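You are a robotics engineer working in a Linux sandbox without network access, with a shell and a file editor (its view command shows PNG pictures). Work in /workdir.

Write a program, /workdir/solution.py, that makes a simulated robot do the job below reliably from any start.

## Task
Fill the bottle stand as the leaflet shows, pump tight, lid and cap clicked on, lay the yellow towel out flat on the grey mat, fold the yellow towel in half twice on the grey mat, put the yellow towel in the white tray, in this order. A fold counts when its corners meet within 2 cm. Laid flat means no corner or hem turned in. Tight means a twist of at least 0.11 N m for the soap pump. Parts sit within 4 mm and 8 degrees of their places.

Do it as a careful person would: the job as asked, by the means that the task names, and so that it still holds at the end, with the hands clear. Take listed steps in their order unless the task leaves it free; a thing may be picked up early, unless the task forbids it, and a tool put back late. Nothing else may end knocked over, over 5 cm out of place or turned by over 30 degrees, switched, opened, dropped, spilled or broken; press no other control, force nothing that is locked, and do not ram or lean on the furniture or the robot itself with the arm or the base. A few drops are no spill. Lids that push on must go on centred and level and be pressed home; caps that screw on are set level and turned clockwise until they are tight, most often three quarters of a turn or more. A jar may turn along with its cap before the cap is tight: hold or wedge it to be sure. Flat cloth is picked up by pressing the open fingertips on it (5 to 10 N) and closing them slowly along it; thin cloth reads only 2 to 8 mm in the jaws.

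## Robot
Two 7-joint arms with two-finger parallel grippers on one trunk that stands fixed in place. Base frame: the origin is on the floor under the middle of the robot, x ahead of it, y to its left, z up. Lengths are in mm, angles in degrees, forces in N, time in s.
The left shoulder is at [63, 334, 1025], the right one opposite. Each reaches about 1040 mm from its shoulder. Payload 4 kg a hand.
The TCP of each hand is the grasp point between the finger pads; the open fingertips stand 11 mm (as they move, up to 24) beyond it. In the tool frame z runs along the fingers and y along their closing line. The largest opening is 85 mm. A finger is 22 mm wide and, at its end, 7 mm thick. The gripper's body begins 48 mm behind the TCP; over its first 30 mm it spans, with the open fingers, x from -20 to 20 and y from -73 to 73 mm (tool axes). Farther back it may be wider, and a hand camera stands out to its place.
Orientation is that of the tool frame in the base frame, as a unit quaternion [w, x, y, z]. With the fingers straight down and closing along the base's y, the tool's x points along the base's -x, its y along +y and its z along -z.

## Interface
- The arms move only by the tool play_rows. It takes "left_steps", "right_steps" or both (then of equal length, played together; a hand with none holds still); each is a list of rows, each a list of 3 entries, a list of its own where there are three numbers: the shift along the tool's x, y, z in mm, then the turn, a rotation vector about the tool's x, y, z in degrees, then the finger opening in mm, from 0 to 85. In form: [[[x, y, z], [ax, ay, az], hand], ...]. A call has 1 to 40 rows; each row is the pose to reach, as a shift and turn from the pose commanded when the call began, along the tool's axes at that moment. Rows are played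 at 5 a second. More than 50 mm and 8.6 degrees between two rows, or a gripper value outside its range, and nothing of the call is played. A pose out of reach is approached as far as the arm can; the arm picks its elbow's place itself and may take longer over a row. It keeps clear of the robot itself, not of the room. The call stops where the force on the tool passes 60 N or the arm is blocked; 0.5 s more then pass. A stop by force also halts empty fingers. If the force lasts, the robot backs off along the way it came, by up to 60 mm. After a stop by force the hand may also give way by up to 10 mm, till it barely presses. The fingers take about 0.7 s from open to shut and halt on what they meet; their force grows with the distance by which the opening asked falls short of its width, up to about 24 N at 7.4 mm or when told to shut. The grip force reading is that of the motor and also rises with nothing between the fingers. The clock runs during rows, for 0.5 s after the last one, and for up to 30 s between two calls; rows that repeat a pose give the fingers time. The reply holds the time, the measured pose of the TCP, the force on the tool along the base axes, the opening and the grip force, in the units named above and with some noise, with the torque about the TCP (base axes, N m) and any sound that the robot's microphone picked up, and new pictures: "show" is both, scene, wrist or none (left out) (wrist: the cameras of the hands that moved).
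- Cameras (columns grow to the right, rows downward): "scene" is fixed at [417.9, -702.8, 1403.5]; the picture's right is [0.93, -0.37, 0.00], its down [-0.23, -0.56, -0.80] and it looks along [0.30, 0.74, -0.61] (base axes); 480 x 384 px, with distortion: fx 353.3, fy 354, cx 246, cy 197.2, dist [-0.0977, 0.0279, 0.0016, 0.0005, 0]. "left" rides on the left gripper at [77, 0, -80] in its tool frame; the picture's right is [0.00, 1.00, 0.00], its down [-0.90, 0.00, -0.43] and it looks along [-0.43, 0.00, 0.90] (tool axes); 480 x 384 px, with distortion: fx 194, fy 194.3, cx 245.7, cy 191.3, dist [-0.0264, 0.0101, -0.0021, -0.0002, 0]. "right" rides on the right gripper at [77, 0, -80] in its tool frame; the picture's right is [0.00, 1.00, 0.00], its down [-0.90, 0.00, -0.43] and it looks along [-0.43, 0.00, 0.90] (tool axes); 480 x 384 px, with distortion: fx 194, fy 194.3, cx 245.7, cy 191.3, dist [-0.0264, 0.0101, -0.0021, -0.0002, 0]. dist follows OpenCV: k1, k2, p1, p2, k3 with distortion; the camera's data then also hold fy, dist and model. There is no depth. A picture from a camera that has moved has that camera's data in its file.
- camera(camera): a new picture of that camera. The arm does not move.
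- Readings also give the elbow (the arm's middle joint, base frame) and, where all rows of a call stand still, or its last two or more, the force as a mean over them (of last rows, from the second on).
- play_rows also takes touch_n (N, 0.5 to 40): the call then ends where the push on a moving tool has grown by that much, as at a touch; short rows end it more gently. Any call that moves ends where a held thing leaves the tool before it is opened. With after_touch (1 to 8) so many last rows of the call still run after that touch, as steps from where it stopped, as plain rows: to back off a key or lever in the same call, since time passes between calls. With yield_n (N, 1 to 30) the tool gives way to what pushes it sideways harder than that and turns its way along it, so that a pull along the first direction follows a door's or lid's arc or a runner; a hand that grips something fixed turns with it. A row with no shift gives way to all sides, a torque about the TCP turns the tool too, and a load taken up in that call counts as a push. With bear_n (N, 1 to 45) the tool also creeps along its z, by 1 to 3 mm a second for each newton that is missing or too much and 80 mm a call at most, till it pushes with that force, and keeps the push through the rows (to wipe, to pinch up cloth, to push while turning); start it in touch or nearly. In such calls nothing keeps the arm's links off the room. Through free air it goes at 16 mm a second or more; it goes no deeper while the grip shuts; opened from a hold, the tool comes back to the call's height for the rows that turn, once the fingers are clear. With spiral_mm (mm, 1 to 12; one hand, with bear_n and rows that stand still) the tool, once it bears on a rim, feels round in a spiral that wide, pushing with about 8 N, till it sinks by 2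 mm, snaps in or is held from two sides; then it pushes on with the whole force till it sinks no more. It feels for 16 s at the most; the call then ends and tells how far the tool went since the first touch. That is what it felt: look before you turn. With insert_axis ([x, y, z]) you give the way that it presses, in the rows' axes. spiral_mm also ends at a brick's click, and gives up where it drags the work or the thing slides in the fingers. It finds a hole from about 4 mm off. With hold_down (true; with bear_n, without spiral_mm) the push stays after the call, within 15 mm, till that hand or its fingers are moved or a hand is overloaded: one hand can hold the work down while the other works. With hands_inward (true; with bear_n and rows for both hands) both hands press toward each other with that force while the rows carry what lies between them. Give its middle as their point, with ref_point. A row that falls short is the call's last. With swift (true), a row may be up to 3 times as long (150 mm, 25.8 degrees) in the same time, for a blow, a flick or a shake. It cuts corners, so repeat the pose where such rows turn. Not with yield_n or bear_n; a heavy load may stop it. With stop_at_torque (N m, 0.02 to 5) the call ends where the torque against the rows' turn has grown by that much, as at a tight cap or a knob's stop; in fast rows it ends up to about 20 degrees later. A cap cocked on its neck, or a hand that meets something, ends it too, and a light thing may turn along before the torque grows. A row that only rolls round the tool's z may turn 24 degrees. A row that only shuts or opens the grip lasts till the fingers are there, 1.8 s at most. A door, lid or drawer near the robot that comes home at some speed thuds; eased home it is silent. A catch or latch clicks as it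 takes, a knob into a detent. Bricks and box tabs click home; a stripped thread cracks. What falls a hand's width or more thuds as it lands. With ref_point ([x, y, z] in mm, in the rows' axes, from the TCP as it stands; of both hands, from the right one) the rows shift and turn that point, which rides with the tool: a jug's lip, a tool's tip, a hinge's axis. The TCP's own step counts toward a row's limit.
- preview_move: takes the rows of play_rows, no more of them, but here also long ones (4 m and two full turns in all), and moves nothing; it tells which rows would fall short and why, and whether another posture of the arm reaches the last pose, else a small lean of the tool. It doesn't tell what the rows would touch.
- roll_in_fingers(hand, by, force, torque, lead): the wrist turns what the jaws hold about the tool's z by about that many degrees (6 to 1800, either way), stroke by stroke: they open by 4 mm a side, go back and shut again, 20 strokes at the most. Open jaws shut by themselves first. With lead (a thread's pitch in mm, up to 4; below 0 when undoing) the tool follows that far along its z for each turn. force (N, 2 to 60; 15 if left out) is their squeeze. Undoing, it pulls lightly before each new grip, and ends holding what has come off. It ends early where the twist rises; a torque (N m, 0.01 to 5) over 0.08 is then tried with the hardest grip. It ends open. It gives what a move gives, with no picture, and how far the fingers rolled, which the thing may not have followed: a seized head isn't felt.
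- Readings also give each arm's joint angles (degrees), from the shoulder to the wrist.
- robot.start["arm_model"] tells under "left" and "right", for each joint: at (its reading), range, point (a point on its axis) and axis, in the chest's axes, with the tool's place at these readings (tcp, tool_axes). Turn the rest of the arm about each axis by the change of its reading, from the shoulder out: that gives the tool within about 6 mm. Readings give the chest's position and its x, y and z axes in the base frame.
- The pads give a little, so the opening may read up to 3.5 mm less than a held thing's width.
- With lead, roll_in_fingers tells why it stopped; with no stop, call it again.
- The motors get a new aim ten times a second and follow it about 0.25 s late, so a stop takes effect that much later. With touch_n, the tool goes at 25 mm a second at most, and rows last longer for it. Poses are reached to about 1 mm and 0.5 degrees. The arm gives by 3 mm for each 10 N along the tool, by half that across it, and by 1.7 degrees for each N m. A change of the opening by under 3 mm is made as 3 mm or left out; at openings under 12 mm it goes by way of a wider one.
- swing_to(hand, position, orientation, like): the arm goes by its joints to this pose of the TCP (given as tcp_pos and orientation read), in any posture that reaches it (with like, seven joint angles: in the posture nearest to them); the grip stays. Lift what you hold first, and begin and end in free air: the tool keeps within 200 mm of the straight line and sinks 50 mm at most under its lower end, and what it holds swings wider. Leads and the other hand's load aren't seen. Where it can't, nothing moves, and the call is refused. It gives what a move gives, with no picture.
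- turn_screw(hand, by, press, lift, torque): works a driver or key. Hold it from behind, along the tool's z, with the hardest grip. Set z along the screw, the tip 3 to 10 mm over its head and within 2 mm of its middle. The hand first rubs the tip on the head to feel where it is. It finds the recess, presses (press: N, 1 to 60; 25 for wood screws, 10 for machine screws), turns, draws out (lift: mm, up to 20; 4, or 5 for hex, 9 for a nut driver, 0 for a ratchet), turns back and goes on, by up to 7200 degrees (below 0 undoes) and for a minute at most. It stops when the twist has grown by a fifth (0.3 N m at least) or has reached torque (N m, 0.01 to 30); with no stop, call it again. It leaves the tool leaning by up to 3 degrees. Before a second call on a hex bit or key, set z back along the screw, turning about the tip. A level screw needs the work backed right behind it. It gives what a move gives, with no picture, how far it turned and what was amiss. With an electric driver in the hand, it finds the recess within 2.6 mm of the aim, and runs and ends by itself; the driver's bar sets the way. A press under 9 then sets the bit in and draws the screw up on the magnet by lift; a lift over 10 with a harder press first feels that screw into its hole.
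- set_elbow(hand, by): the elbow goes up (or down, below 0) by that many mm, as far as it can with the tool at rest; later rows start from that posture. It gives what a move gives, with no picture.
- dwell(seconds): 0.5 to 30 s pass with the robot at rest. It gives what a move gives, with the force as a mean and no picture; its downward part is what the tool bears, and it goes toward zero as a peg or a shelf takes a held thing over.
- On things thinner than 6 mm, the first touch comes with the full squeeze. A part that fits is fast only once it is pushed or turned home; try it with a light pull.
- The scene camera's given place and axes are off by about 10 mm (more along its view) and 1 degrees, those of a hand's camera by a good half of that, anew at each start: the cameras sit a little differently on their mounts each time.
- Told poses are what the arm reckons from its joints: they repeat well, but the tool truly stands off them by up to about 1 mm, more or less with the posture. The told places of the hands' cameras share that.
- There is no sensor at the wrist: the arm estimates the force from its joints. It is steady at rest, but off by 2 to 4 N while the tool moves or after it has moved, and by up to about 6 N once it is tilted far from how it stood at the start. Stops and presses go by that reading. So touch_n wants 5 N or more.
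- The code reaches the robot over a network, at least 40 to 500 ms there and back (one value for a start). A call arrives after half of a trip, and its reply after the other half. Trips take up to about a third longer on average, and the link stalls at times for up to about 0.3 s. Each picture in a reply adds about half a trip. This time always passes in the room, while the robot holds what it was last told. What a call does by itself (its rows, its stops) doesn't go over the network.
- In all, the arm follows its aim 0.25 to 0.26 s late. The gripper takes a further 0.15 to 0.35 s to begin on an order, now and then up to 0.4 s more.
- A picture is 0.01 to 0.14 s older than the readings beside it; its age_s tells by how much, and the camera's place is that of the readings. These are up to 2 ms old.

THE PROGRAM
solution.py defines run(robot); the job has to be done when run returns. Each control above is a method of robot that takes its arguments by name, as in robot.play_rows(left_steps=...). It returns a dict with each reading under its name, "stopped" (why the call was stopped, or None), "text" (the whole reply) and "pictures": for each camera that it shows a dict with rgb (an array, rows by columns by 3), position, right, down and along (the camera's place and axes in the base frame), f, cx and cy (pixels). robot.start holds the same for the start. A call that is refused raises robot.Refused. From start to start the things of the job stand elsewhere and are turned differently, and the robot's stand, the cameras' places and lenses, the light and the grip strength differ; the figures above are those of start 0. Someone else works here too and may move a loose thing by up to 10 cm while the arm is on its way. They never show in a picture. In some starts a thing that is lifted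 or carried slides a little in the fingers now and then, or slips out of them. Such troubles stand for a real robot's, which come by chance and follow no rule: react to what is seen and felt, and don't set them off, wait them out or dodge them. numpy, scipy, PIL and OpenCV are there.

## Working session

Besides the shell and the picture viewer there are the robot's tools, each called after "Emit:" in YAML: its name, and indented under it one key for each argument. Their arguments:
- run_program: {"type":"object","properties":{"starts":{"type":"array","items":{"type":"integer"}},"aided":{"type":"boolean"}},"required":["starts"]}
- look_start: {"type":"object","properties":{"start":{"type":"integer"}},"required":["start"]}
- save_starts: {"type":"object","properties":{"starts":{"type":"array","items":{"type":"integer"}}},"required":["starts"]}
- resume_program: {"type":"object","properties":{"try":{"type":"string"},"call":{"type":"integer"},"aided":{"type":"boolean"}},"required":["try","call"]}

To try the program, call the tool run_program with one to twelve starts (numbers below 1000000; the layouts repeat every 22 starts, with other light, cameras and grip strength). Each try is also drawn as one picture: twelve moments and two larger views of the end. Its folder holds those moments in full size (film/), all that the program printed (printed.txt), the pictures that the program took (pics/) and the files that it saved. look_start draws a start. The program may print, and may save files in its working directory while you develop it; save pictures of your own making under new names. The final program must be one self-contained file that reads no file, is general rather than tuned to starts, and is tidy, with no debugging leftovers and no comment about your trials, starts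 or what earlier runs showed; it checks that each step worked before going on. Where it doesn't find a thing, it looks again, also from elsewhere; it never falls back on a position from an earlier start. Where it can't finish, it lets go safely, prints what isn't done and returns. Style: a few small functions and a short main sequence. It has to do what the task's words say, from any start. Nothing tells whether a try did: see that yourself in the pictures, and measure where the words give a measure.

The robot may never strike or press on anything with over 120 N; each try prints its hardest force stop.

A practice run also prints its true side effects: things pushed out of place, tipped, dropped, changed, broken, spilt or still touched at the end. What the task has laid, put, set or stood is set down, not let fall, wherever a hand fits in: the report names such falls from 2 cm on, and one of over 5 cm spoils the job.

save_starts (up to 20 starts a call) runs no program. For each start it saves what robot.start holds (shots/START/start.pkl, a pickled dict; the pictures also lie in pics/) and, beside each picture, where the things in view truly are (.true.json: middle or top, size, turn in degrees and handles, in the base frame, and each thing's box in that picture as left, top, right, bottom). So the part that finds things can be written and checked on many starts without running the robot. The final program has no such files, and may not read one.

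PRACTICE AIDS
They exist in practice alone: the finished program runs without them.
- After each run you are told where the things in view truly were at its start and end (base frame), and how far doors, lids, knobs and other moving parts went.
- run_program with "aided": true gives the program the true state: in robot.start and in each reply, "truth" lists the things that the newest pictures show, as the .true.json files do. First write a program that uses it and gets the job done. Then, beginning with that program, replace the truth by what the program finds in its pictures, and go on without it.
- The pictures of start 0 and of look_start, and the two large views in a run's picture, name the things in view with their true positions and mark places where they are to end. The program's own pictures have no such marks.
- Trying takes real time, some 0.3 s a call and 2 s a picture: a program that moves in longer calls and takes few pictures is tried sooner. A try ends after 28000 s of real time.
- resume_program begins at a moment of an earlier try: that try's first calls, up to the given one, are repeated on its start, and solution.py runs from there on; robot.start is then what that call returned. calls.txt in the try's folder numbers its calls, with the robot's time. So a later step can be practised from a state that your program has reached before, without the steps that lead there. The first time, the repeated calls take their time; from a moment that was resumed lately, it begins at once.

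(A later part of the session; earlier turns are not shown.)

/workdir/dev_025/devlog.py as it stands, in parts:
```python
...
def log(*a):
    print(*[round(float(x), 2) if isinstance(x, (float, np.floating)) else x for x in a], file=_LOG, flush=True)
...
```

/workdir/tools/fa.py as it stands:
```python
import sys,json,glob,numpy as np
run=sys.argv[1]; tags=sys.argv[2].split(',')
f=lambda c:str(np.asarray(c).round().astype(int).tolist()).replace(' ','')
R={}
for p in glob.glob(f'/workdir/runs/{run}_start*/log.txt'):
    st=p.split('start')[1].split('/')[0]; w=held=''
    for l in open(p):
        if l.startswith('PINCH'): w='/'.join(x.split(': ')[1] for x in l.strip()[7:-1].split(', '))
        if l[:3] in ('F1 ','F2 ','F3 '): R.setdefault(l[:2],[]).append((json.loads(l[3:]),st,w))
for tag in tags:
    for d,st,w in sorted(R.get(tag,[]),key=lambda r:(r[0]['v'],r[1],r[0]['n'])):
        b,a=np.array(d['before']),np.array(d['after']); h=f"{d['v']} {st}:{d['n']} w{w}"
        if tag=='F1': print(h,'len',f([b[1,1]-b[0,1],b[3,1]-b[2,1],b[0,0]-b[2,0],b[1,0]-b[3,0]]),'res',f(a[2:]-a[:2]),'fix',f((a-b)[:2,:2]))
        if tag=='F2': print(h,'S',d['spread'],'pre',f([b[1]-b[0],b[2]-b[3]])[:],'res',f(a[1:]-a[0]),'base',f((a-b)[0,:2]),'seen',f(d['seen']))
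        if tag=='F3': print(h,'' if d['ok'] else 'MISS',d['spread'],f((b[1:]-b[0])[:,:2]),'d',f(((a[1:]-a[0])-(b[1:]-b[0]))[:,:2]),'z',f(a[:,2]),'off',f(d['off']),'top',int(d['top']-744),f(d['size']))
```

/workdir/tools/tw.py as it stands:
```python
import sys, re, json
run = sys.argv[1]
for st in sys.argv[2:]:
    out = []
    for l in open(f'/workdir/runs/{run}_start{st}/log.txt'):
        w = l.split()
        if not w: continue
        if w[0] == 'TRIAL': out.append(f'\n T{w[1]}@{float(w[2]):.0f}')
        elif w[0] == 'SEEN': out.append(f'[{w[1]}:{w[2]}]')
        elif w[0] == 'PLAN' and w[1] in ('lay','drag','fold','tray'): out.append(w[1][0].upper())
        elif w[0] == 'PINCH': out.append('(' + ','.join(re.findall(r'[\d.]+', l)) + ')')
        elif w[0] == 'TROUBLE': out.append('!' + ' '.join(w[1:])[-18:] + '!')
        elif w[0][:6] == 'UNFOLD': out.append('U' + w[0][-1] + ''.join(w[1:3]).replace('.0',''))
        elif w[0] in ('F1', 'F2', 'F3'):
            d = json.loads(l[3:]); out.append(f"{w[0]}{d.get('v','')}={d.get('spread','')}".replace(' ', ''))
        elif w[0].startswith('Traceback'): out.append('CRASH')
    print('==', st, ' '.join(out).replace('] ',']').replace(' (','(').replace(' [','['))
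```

```bash
cd /workdir; python3 tools/fa.py 027 F2,F3 | sed 's/ seen.*//'; python3 tools/tw.py 027 3 10 13 18 21 5 8 16 25 32 35 54 | tr -d '\n' | sed 's/==/\n==/g' | cut -c1-170; grep -h PHASE runs/027_start3/log.txt runs/027_start13/log.txt| tr '\n' ' '; cat tools/zoom.py
```

```text
T 10:96 w8.4 S 23 pre [[9,2,-11],[13,6,-20]] res [[13,3,3],[16,7,10],[-7,14,28]] base [230,-74]
T 16:113 w8.4 S 26 pre [[5,-5,-13],[14,-12,-17]] res [[16,-6,0],[26,-6,5],[8,8,24]] base [215,-78]
T 21:81 w8.2 S 47 pre [[2,-1,-7],[1,-2,-6]] res [[20,-10,2],[36,-23,0],[30,-37,10]] base [199,-74]
T 35:96 w8.4 S 32 pre [[11,1,-11],[17,-17,-8]] res [[11,2,4],[13,3,10],[-12,24,18]] base [242,-88]
V 13:112 w8.1 S 51 pre [[-6,-11,-9],[6,1,-13]] res [[42,-13,0],[11,1,15],[-7,5,25]] base [206,-72]
V 25:96 w8.4 S 37 pre [[-2,7,-21],[5,1,-15]] res [[34,-15,1],[12,-14,10],[14,-16,25]] base [189,-55]
V 5:112 w8.5 S 49 pre [[6,1,-13],[11,-1,-15]] res [[36,-14,1],[44,-22,9],[30,-26,23]] base [202,-56]
V 54:96 w7.6 S 48 pre [[-3,3,-18],[5,3,-12]] res [[45,-18,1],[28,-21,11],[28,-24,22]] base [204,-76]
W 18:81 w9.6 S 52 pre [[4,0,-11],[1,-4,-13]] res [[50,-14,1],[33,-13,6],[38,-11,15]] base [184,-72]
W 3:112 w7.7 S 49 pre [[-3,-10,-17],[5,2,-15]] res [[38,-18,0],[45,-20,4],[32,-22,22]] base [188,-55]
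W 32:97 w8.0 S 46 pre [[-2,-1,-12],[3,1,-14]] res [[44,-13,1],[19,-5,10],[20,-2,24]] base [203,-77]
W 8:113 w8.8 S 31 pre [[2,-1,-13],[15,-3,-8]] res [[28,-9,0],[31,-7,11],[30,-8,17]] base [172,-74]
C0 21:106 w16.0  [47, 41] [[20,-9],[37,-21],[31,-36]] d [[1,5],[-1,5],[6,18]] z [4,6,4,14] off [-4,6] top 32 [146,144,145,151]
C0 25:117 w15.7  [37, 46] [[34,-15],[12,-14],[14,-16]] d [[0,-17],[0,-13],[10,-8]] z [3,3,12,23] off [11,-5] top 39 [136,134,139,144]
C1 21:147 w16.8  [37, 34] [[18,-2],[33,-18],[31,-15]] d [[0,10],[0,12],[3,12]] z [3,9,7,18] off [-9,10] top 30 [152,136,127,132]
C1 35:117 w18.4  [32, 49] [[10,1],[12,2],[-11,24]] d [[6,33],[7,37],[1,24]] z [3,3,10,3] off [-10,-6] top 38 [137,133,143,145]
C1 8:135 w16.8  [31, 30] [[28,-9],[31,-7],[30,-8]] d [[-1,3],[-1,3],[-1,4]] z [3,6,16,22] off [-3,-5] top 33 [145,151,145,152]
D0 10:116 w13.2  [23, 113] [[13,2],[17,6],[-5,14]] d [[-16,-26],[44,63],[43,55]] z [2,9,3,17] off [-22,14] top 42 [162,147,158,131]
D0 21:122 w16.4  [41, 37] [[21,-4],[36,-16],[37,-18]] d [[-3,2],[-3,-2],[-6,3]] z [4,10,8,20] off [1,-6] top 31 [159,171,144,142]
D0 25:134 w17.6  [46, 71] [[34,-32],[12,-27],[24,-24]] d [[37,39],[40,26],[38,30]] z [3,3,9,18] off [1,4] top 34 [171,172,182,168]
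D0 32:118 w14.4  [46, 71] [[44,-14],[19,-5],[20,-3]] d [[26,1],[34,12],[42,16]] z [2,3,6,8] off [8,-2] top 42 [111,137,143,130]
D1 16:134 w11.9  [26, 129] [[15,-8],[25,-10],[9,7]] d [[66,13],[75,93],[74,78]] z [3,14,3,9] off [-17,3] top 46 [133,110,144,127]
D1 54:118 w18.2  [48, 60] [[46,-16],[29,-20],[29,-23]] d [[11,-4],[10,-3],[12,4]] z [3,4,13,22] off [8,-7] top 35 [144,133,149,143]
D1 8:152 w17.6  [30, 33] [[27,-6],[30,-4],[29,-4]] d [[1,19],[0,19],[1,20]] z [3,3,13,19] off [8,8] top 31 [156,157,147,154]

== 3  T1@73[39:0.4]D(3.8)[51:0.96]L(5.6,5.6)[68:1.0]F(3.8,3.8)[92:0.5]F1A= F(7.7)[110:0.3]F2W=49
== 10  T1@76[39:0.37]D(4.0)[51:0.97]F(4.4,4.4)[75:0.51]F1A= F(8.4)[93:0.27]F2T=23 T(13.2)[112:0.28]F3D0=[23,113]
== 13  T1@78[39:0.37]D(4.9)[51:0.95]F(6.5,4.9)[75:0.49]F1A= F(4.3) !layer of the towel![92:0.46]F(8.1)[110:0.27]F2V=51
== 18  T1@52[25:0.41]D(4.0)[36:0.95]F(5.2,5.5)[61:0.5]F1A= F(9.6)[79:0.28]F2W=52
== 21  T1@52[25:0.36]D(4.3)[36:0.95]F(2.3,3.9)[61:0.5]F1A= F(8.2)[79:0.28]F2T=47 T(16.0)[102:0.27]F3C0=[47,41]T(16.4)[122:0.27]F3D0=[41,37]T(16.8)[143:0.27]F3C1=[37,34]
== 5  T1@81[39:0.39]D(4.3)[50:0.78]L(4.3,4.9)[67:1.0]F(4.9,4.9)[92:0.51]F1A= F(8.5)[110:0.3]F2V=49
== 8  T1@79[39:0.35]D(4.8)[51:0.76]L(4.3,4.3)[68:0.99]F(4.3,4.8)[93:0.51]F1A= F(8.8)[111:0.26]F2W=31 T(16.8)[131:0.26]F3C1=[31,30]T(17.6)[152:0.26]F3D1=[30,33]
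== 16  T1@76[39:0.36]D(3.8)[51:0.85]L(3.8,5.6)[68:1.0]F(4.5,4.5)[93:0.5]F1A= F(8.4)[111:0.27]F2T=26 T(11.9)[130:0.23]F3D1=[26,129]
== 25  T1@74[39:0.4]D(3.9)[51:0.97]F(3.9,3.9)[76:0.51]F1A= F(8.4)[94:0.28]F2V=37 T(15.7)[113:0.26]F3C0=[37,46]T(17.6)[134:0.27]F3D0=[46,71]
== 32  T1@73[39:0.37]D(4.0)[51:0.97]F(4.0,4.8)[77:0.5]F1A= F(8.0)[95:0.28]F2W=46 T(14.4)[114:0.25]F3D0=[46,71]
== 35  T1@76[39:0.37]D(4.4)[51:0.96]F(4.4,6.0)[76:0.5]F1A= F(8.4)[94:0.28]F2T=32 T(18.4)[113:0.27]F3C1=[32,49]
== 54  T1@82[39:0.37]D(4.0)[51:0.97]F(5.0,5.0)[76:0.51]F1A= F(7.6)[94:0.29]F2V=48 T(18.2)[114:0.28]F3D1=[48,60]
PHASE pinched 83 PHASE carried 85 PHASE pinched 101 PHASE carried 103 PHASE opened 105 PHASE pinched 66 PHASE carried 68 PHASE pinched 84 PHASE carried 85 PHASE opened 87 PHASE pinched 101 PHASE carried 103 PHASE opened 105 import sys,pickle,cv2,numpy as np
# zoom.py out cols half size RUN start:pic ...   crops round the towel's true centre
out,cols,half,size,run=sys.argv[1],int(sys.argv[2]),float(sys.argv[3]),int(sys.argv[4]),sys.argv[5]
import glob
tiles=[]
for a in sys.argv[6:]:
    s,n=a.split(':'); f=glob.glob(f'runs/{run}_start{s}/v/{int(n):03d}_*.pkl')[0]
    d=pickle.load(open(f,'rb')); p=d['pic']; t=[t for t in d['truth'] if 'towel' in t['name']]
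    c=np.array(t[0]['centre'] if t else (715,90,750.)); A=np.array([p[k] for k in ('right','down','along')])
    l=A@(c-np.array(p['position'])); px=np.array([p['cx'],p['cy']])+p['f']*l[:2]/l[2]; h=half/l[2]*p['f']
    M=np.array([[size/2/h,0,size/2-px[0]*size/2/h],[0,size/2/h,size*0.375-px[1]*size/2/h]])
    im=cv2.warpAffine(np.ascontiguousarray(p['rgb'][...,::-1]),M,(size,size*3//4),flags=cv2.INTER_CUBIC)
    cv2.putText(im,a,(4,14),0,0.5,(0,0,255),1); tiles.append(im)
while len(tiles)%cols: tiles.append(np.zeros_like(tiles[0]))
cv2.imwrite(out,np.vstack([np.hstack(tiles[i:i+cols]) for i in range(0,len(tiles),cols)]))
```

```bash
cd /workdir; for s in 3 10 16 25 8 35; do echo $s $(grep -h PHASE runs/027_start$s/log.txt| cut -d' ' -f2,3 | tr '\n' ' ') $(grep -h '^F2' runs/027_start$s/log.txt | grep -o '"pics.*\], "bef' ); done; python3 tools/zoom.py viz/a.png 4 135 400 027 3:101 3:103 3:105 3:112 25:85 25:87 25:89 25:96 10:85 10:87 10:89 10:96
```

```text
3 pinched 83 carried 85 pinched 101 carried 103 opened 105 "pics": [112], "bef
10 pinched 66 carried 68 pinched 84 carried 86 opened 88 pinched 103 carried 105 "pics": [96], "bef
16 pinched 84 carried 86 pinched 102 carried 104 opened 106 pinched 121 carried 123 "pics": [113], "bef
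25 pinched 67 carried 69 pinched 85 carried 87 opened 89 pinched 103 carried 105 pinched 124 carried 126 "pics": [96], "bef
8 pinched 84 carried 86 pinched 102 carried 104 opened 106 pinched 121 carried 124 pinched 142 carried 144 "pics": [113], "bef
35 pinched 67 carried 69 pinched 85 carried 87 opened 89 pinched 104 carried 106 "pics": [96], "befTraceback (most recent call last):
  File "/workdir/tools/zoom.py", line 7, in <module>
    s,n=a.split(':'); f=glob.glob(f'runs/{run}_start{s}/v/{int(n):03d}_*.pkl')[0]
                        ~~~~~~~~~~~~~~~~~~~~~~~~~~~~~~~~~~~~~~~~~~~~~~~~~~~~~~^^^
IndexError: list index out of range
```

View /workdir/viz/a.png

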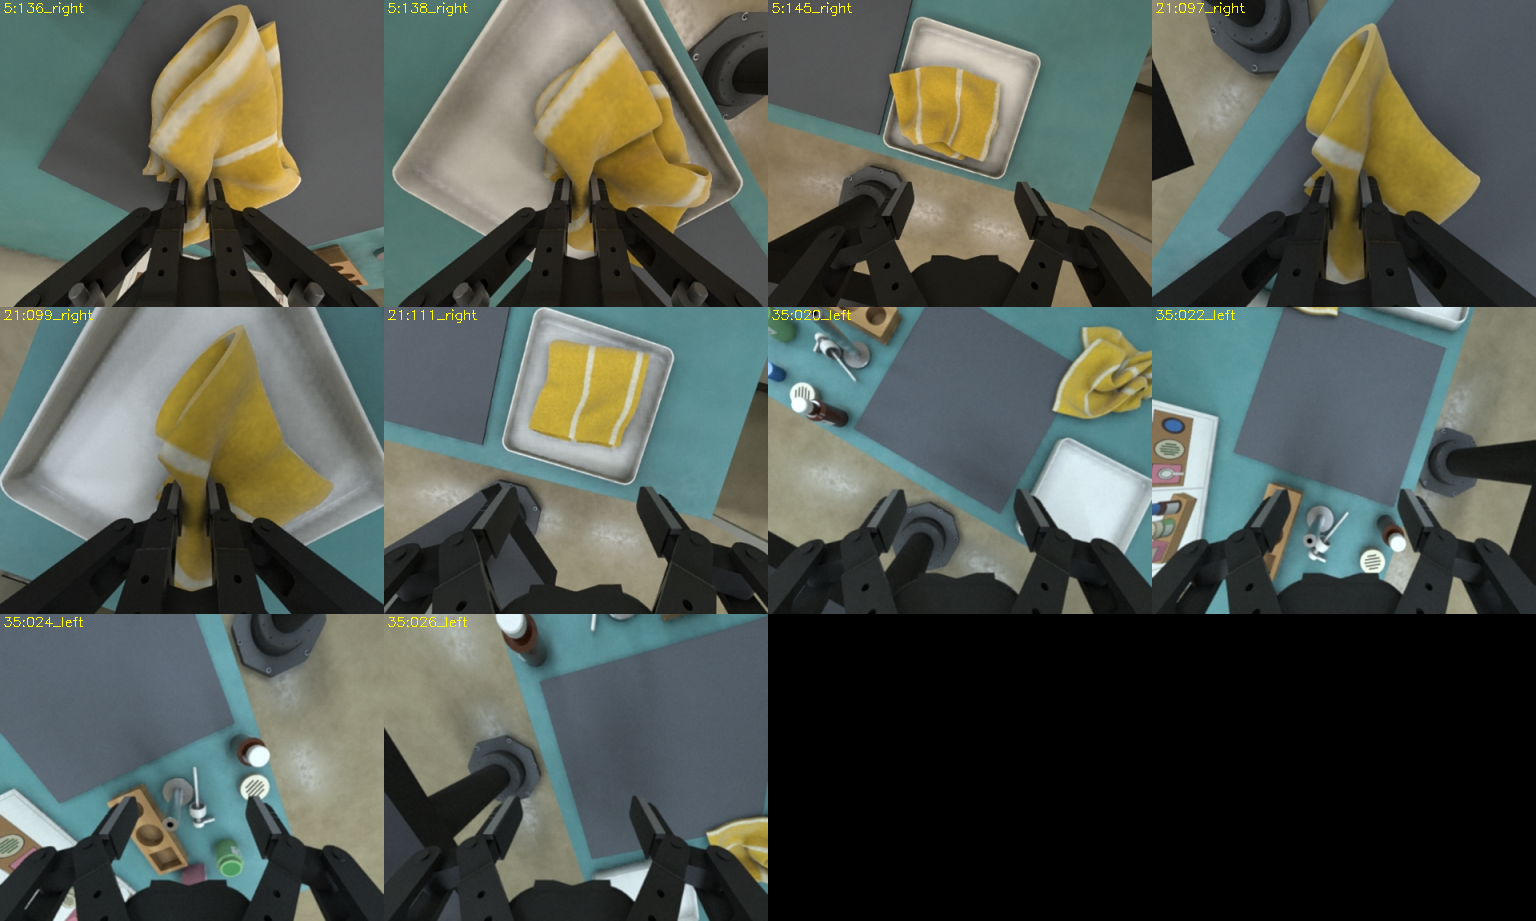

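```bash
cd /workdir; ls runs/027_start3/v | tail -8 | tr '\n' ' '; python3 tools/zoom.py viz/a.png 4 135 400 027 3:101 3:103 3:105 3:112 25:85 25:87 25:89 25:96 10:84 10:86 10:88 10:96
```

```text
094_left.pkl 096_left.pkl 101_left.pkl 103_left.pkl 105_left.pkl 108_left.pkl 110_left.pkl 112_left.pkl 
```

View /workdir/viz/a.png

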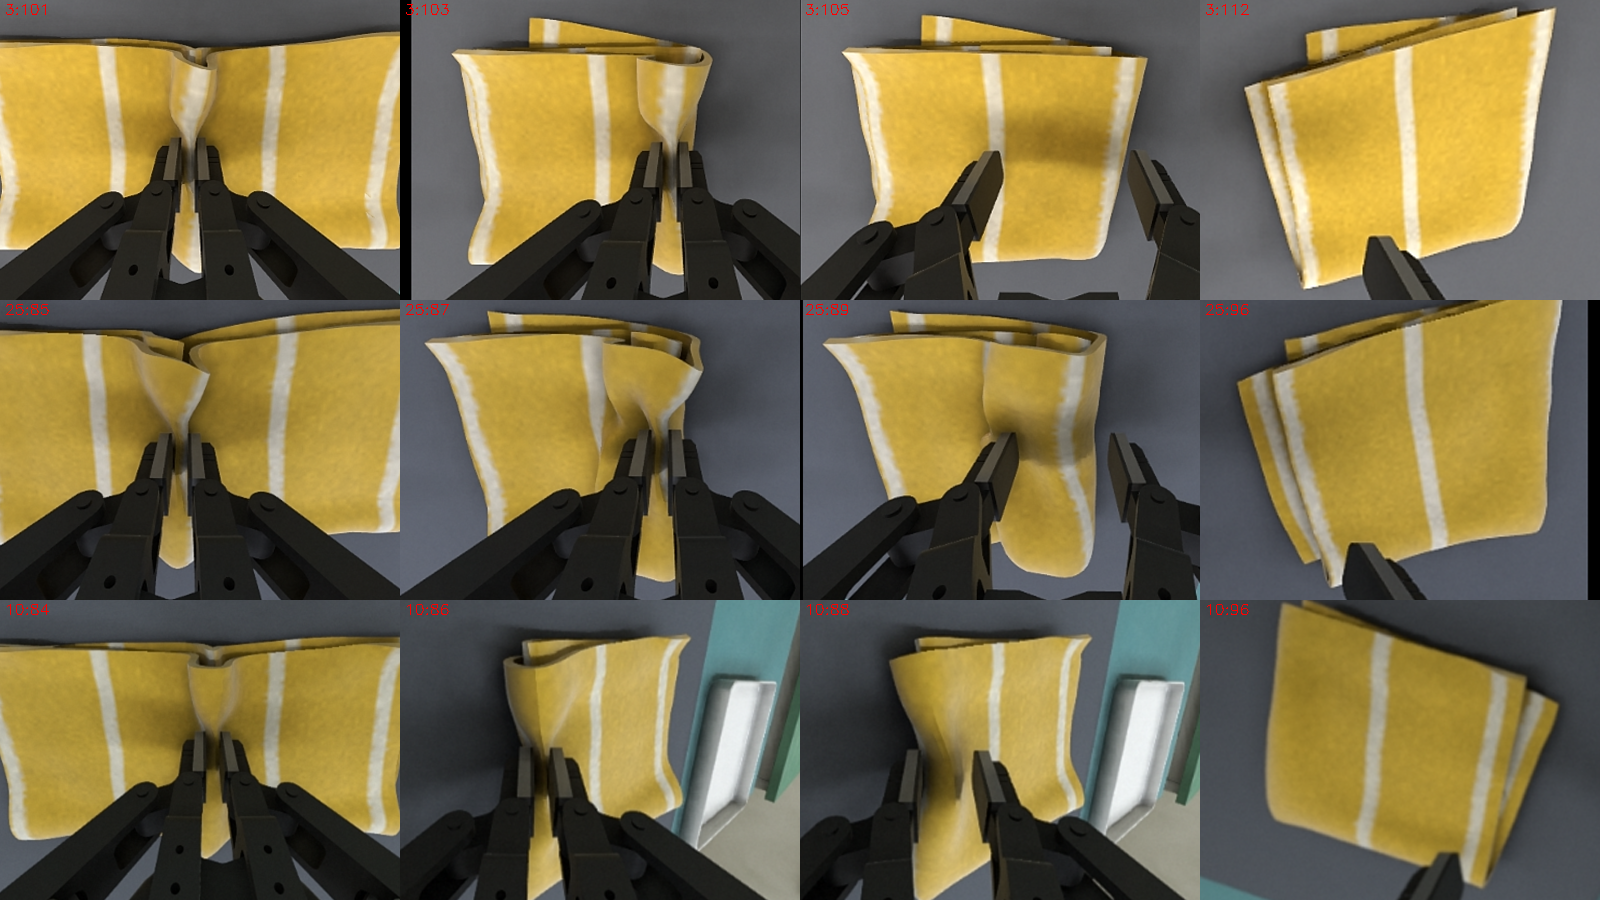

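```bash
cd /workdir; ls dev_021 dev_022; grep -h '^F3' runs/021_start*/log.txt | head -2 | cut -c1-500; grep -n "def put_away" -A28 dev_021/m_towel.py | head -60; cat dev/x11.py dev/x12.py | grep -v '^$' | head -30
```

```text
dev_021:
base0.py
devlog.py
lib.py
m_geometry.py
m_motion.py
m_stand.py
m_things.py
m_towel.py
m_view.py
old2_motion.py
old2_view.py
old_motion.py
old_towel.py
x1.py
x10.py
x11.py
x12.py
x2.py
x3.py
x4.py
x5.py
x6.py
x7.py
x8.py
x9.py
xc.py
xt.py

dev_022:
base0.py
devlog.py
lib.py
m_geometry.py
m_motion.py
m_stand.py
m_things.py
m_towel.py
m_view.py
old2_motion.py
old2_view.py
old_motion.py
old_towel.py
x1.py
x10.py
x11.py
x12.py
x13.py
x2.py
x3.py
x4.py
x5.py
x6.py
x7.py
x8.py
x9.py
xc.py
xt.py
F3 {"n": 116, "t": 241.3, "v": "hang", "spread": [22, 34], "before": [[5, 1, 3], [8, 5, 9], [-4, 2, 15], [-9, -9, 21]], "off": [6.0, 12.0], "top": 787.0, "size": [144.0, 139.0, 145.0, 145.0], "after": [[3, -8, 3], [15, 2, 8], [1, -2, 16], [-18, 8, 19]]}
F3 {"n": 129, "t": 270.5, "v": "wipe", "spread": [34, 48], "before": [[3, -8, 3], [15, 2, 8], [1, -2, 16], [-18, 8, 19]], "off": [20.0, 15.0], "top": 777.0, "size": [180.0, 181.0, 171.0, 156.0], "after": [[-6, 13, 3], [18, 7, 7], [16, -16, 15], [-29, -4, 17]]}
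455:    def put_away(self, quarter, tray):
456-        """Lays the folded towel in the tray; gives the corners that should now bound it."""
457-        worth, plan = self.best_lift(quarter, tray)
458-        (hand, (pinch, way)), = plan.items()
459-        twist = heading(way[-1][1][:, 0]) - heading(pinch.axes[:, 0])
460-        log('PLAN tray', worth, self.rate(plan), hand.name, round(heading(pinch.axes[:, 0])), round(angle_between(pinch.axes[:, 2], -UP)), round(wrap(twist)), way[-1][0].round().tolist())
461-        try:
462-            if self.pinch(plan, K.get('force3', 8), 3 if K['lift'] != 'spine' else 13).min() < K.get('least3', 5):
463-                raise Trouble("the fingers missed a layer of the towel")
464-            self.carry({hand: way})
465-        finally:
466-            self.release(plan, pinch.opening, -turn(twist * UP) @ unit(pinch.sweep), K.get('mode3', 'up'))
467-        self.where = at_height(tray.p, self.top)
468-        return self.where + (quarter - quarter.mean(0)) @ turn(twist * UP).T
469-
470-    def note(self, cloth):
471-        pass
472-
473-    def phase(self, tag):
474-        pass
VARIANTS = [dict(v=1, d2=34, sweep2=1, lean2=0), dict(v=2, d2=50, sweep2=1, lean2=0), dict(v=3, d2=34, sweep2=0, lean2=0), dict(v=4, d2=34, sweep2=1, lean2=7)]
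NAMES = 'twist always stretch lag d1 retreat open1 end1 v along2 lift'.split()
FIRST = {0: (0,0,0,0,34,1,24,10,1,70,'edge'), 2: (0,1,1,1,34,0,24,10,2,70,'corner'), 5: (1,0,1,0,34,1,40,10,3,70,'edge'), 8: (1,1,0,1,28,1,24,10,1,50,'edge'),
         11: (1,0,1,1,28,0,40,10,2,50,'edge'), 14: (0,0,0,1,40,1,24,10,3,50,'corner'), 16: (1,1,1,0,40,0,24,10,4,70,'edge'), 18: (0,0,1,1,34,1,24,16,1,70,'corner'),
         43: (1,1,0,0,28,1,24,16,2,70,'edge')}
def choose(r, trial):
    rows = list(FIRST.values())
    pick = dict(zip(NAMES, FIRST[START] if trial == 1 else [rows[r.randint(9)][k] for k in range(len(NAMES))]))
    return {**pick, **VARIANTS[pick['v'] - 1], 'tray': int(START in (0, 5, 18, 16) and trial == 1), 'always': pick['always'] * (trial == 1)}
def job(robot, rig):
    mat, B = begin(robot, rig)
    if START in (21, 12, 6): return bottles(robot, rig, B)
    towel_trials(robot, rig, Laundry(rig, mat, [B.stand]), choose, 430)
V1 = dict(A=dict(end1=16, open1=24, mode1='retreat'), B=dict(end1=16, open1=44, mode1='up'), C=dict(end1=3, open1=50, mode1='pinned'), D=dict(end1=26, open1=30, mode1='retreat'))
V2 = dict(A=dict(end2=20, open2=28, mode2='retreat', lean2=7, along2=70), B=dict(end2=28, open2=44, mode2='up', lean2=11, along2=50),
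          C=dict(end2=8, open2=54, mode2='pinned', lean2=11, along2=50), D=dict(end2=26, open2=34, mode2='retreat', lean2=9, along2=45))
BASE = dict(lift='spine', high=1, d3=38, lean3=0, force3=8, least3=5, mode3='up', drag3=15)
LIFTS = {k: {**BASE, **v} for k, v in dict(hang={}, wipe=dict(drag3=50), drag=dict(high=0), deep=dict(d3=50, lean3=8, drag3=50), pin=dict(mode3='pinned', high=0, d3=30),
                                           edge=dict(lift='edge', d3=38, least3=6), corner=dict(lift='corner')).items()}
ONCE = (0, 8, 3, 18)
MOVES = {14: 'hang wipe deep edge', 16: 'wipe hang drag edge', 5: 'drag deep pin corner', 21: 'pin wipe hang edge', 2: 'deep hang wipe edge', 7: 'drag wipe edge hang'}
def choose(r, trial):
    k = (ONCE + tuple(MOVES)).index(START) + trial
    return {**V1['ABCD'[k % 4]], **V2['ABCD'[(k + k // 4) % 4]], 'v1': 'ABCD'[k % 4], 'v2': 'ABCD'[(k + k // 4) % 4], 'twice': 0 if START in ONCE else 3, 'moves': MOVES.get(START, '').split()}
def job(robot, rig):
    mat, B = begin(robot, rig)
    if START in (28, 34): return bottles(robot, rig, B)
    towel_trials(robot, rig, Laundry(rig, mat, [B.stand]), choose, 560)
```

```bash
cd /workdir; python3 - <<'E'
import json,glob,numpy as np
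f=lambda c:str(np.asarray(c).round().astype(int).tolist()).replace(' ','')
for p in sorted(glob.glob('runs/021_start*/log.txt')):
    st=p.split('start')[1].split('/')[0]; w=''
    for l in open(p):
        if l.startswith('PINCH'): w='/'.join(x.split(': ')[1] for x in l.strip()[7:-1].split(', '))
        if l[:3]=='F3 ':
            d=json.loads(l[3:]); b,a=np.array(d['before']),np.array(d['after'])
            print(st,d['v'],w,d['spread'],f((b[1:]-b[0])[:,:2]),'->',f((a[1:]-a[0])[:,:2]),d['top']-744)
E
python3 tools/fa.py 021 F2 2>&1| sed 's/ base.*//' | head -22;  python3 tools/fa.py 022 F2 2>&1| sed 's/ base.*//' | head -24
```

```text
14 hang 8.2 [22, 34] [[3,4],[-9,1],[-14,-10]] -> [[12,10],[-2,6],[-21,16]] 43.0
14 wipe 7.5 [34, 48] [[12,10],[-2,6],[-21,16]] -> [[24,-6],[22,-29],[-23,-17]] 33.0
14 deep 8.2 [48, 88] [[24,-6],[22,-29],[-23,-17]] -> [[4,30],[-13,37],[-59,65]] 39.0
16 wipe 8.4 [22, 23] [[5,1],[0,-3],[0,-21]] -> [[13,-15],[-3,-6],[-10,-15]] 43.0
16 hang 8.4 [23, 32] [[13,-15],[-3,-6],[-10,-15]] -> [[24,-14],[7,-12],[-7,-22]] 56.0
16 drag 7.3 [32, 47] [[24,-14],[7,-12],[-7,-22]] -> [[2,-15],[-29,0],[-44,-4]] 47.0
16 edge 0.0 [47, 48] [[2,-15],[-29,0],[-44,-4]] -> [[3,-15],[-30,-3],[-45,-9]] 47.0
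2 deep 8.8 [27, 29] [[2,12],[5,7],[1,-15]] -> [[10,-13],[-4,13],[-13,0]] 43.0
2 hang 10.3 [29, 47] [[10,-13],[-4,13],[-13,0]] -> [[46,-11],[42,3],[29,-12]] 57.0
2 wipe 7.3 [47, 35] [[46,-11],[42,3],[29,-12]] -> [[12,-4],[-5,7],[-23,-11]] 55.0
2 edge 14.7 [35, 41] [[12,-4],[-5,7],[-23,-11]] -> [[31,-1],[-1,8],[-10,-8]] 58.0
5 drag 8.8 [31, 22] [[0,13],[6,5],[-2,-18]] -> [[-16,15],[-11,8],[-17,-7]] 41.0
5 deep 13.1 [22, 46] [[-16,15],[-11,8],[-17,-7]] -> [[42,9],[46,-6],[29,-16]] 52.0
5 pin 10.8 [46, 42] [[42,9],[46,-6],[29,-16]] -> [[-22,8],[-23,-7],[-39,-17]] 40.0
5 corner 9.5 [42, 43] [[-22,8],[-23,-7],[-39,-17]] -> [[-16,-2],[-19,-15],[-37,-23]] 38.0
5 drag 8.8 [15, 22] [[0,6],[-9,9],[-15,2]] -> [[1,4],[-11,7],[-22,1]] 39.0
7 drag 0.0 [15, 16] [[7,0],[13,-7],[-1,-1]] -> [[8,0],[14,-7],[-2,-1]] 40.0
7 wipe 4.1 [16, 17] [[8,0],[14,-7],[-2,-1]] -> [[8,-1],[12,-7],[-4,-1]] 40.0
7 edge 10.4 [17, 79] [[8,-1],[12,-7],[-4,-1]] -> [[-4,-32],[15,-78],[4,-73]] 48.0
A 5:102 w7.6 S 31 pre [[0,11,14],[12,27,10]] res [[0,13,8],[5,5,13],[-3,-18,23]]
A 5:266 w8.8 S 15 pre [[-2,3,15],[8,13,4]] res [[-1,6,10],[-10,9,18],[-15,1,21]]
C 14:103 w6.8 S 22 pre [[3,4,9],[12,9,10]] res [[3,3,6],[-9,0,12],[-14,-11,18]]
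C 16:292 w7.3 S 26 pre [[0,6,6],[7,11,4]] res [[2,6,6],[-4,2,18],[-22,-4,26]]
D 16:105 w6.3 S 22 pre [[5,0,11],[15,12,17]] res [[5,2,6],[0,-3,12],[0,-21,19]]
D 2:169 w7.7 S 27 pre [[1,10,15],[18,19,12]] res [[2,13,7],[4,8,13],[1,-15,19]]
D 2:294 w6.4 S 263 pre [[19,6,-2],[4,4,6]] res [[15,2,0],[6,24,16],[-249,15,14]]
D 21:86 w6.2 S 26 pre [[14,-10,8],[17,10,6]] res [[14,-11,5],[-5,6,12],[-10,1,31]]
D 7:119 w6.7 S 15 pre [[7,-3,10],[17,-1,6]] res [[7,0,6],[13,-7,16],[-1,-1,19]]
A 0:126 w8.6 S 21 pre [[10,-4,14],[0,-7,9]] res [[11,-1,9],[14,-8,21],[-4,4,27]]
A 14:109 w6.1 S 15 pre [[1,0,12],[8,1,9]] res [[2,1,6],[12,-10,13],[0,-9,18]]
A 16:127 w6.3 S 18 pre [[5,-4,14],[10,9,7]] res [[5,-3,11],[14,-13,11],[-3,-12,23]]
A 2:127 w10.8 S 21 pre [[-1,-2,16],[13,14,12]] res [[0,2,7],[4,5,18],[-12,-9,21]]
A 7:136 w8.1 S 15 pre [[1,7,12],[9,1,13]] res [[2,9,6],[8,6,13],[-7,8,18]]
B 13:91 w6.5 S 10 pre [[8,-1,14],[15,12,10]] res [[9,1,7],[3,9,15],[-1,0,25]]
B 3:108 w6.6 S 18 pre [[5,-4,14],[7,-2,13]] res [[6,-2,10],[7,-9,22],[-9,0,28]]
B 5:124 w6.8 S 27 pre [[0,0,13],[0,1,7]] res [[1,4,6],[0,4,19],[-25,11,20]]
B 8:109 w6.0 S 13 pre [[2,2,13],[8,4,10]] res [[3,2,7],[5,-4,14],[-8,-6,20]]
```

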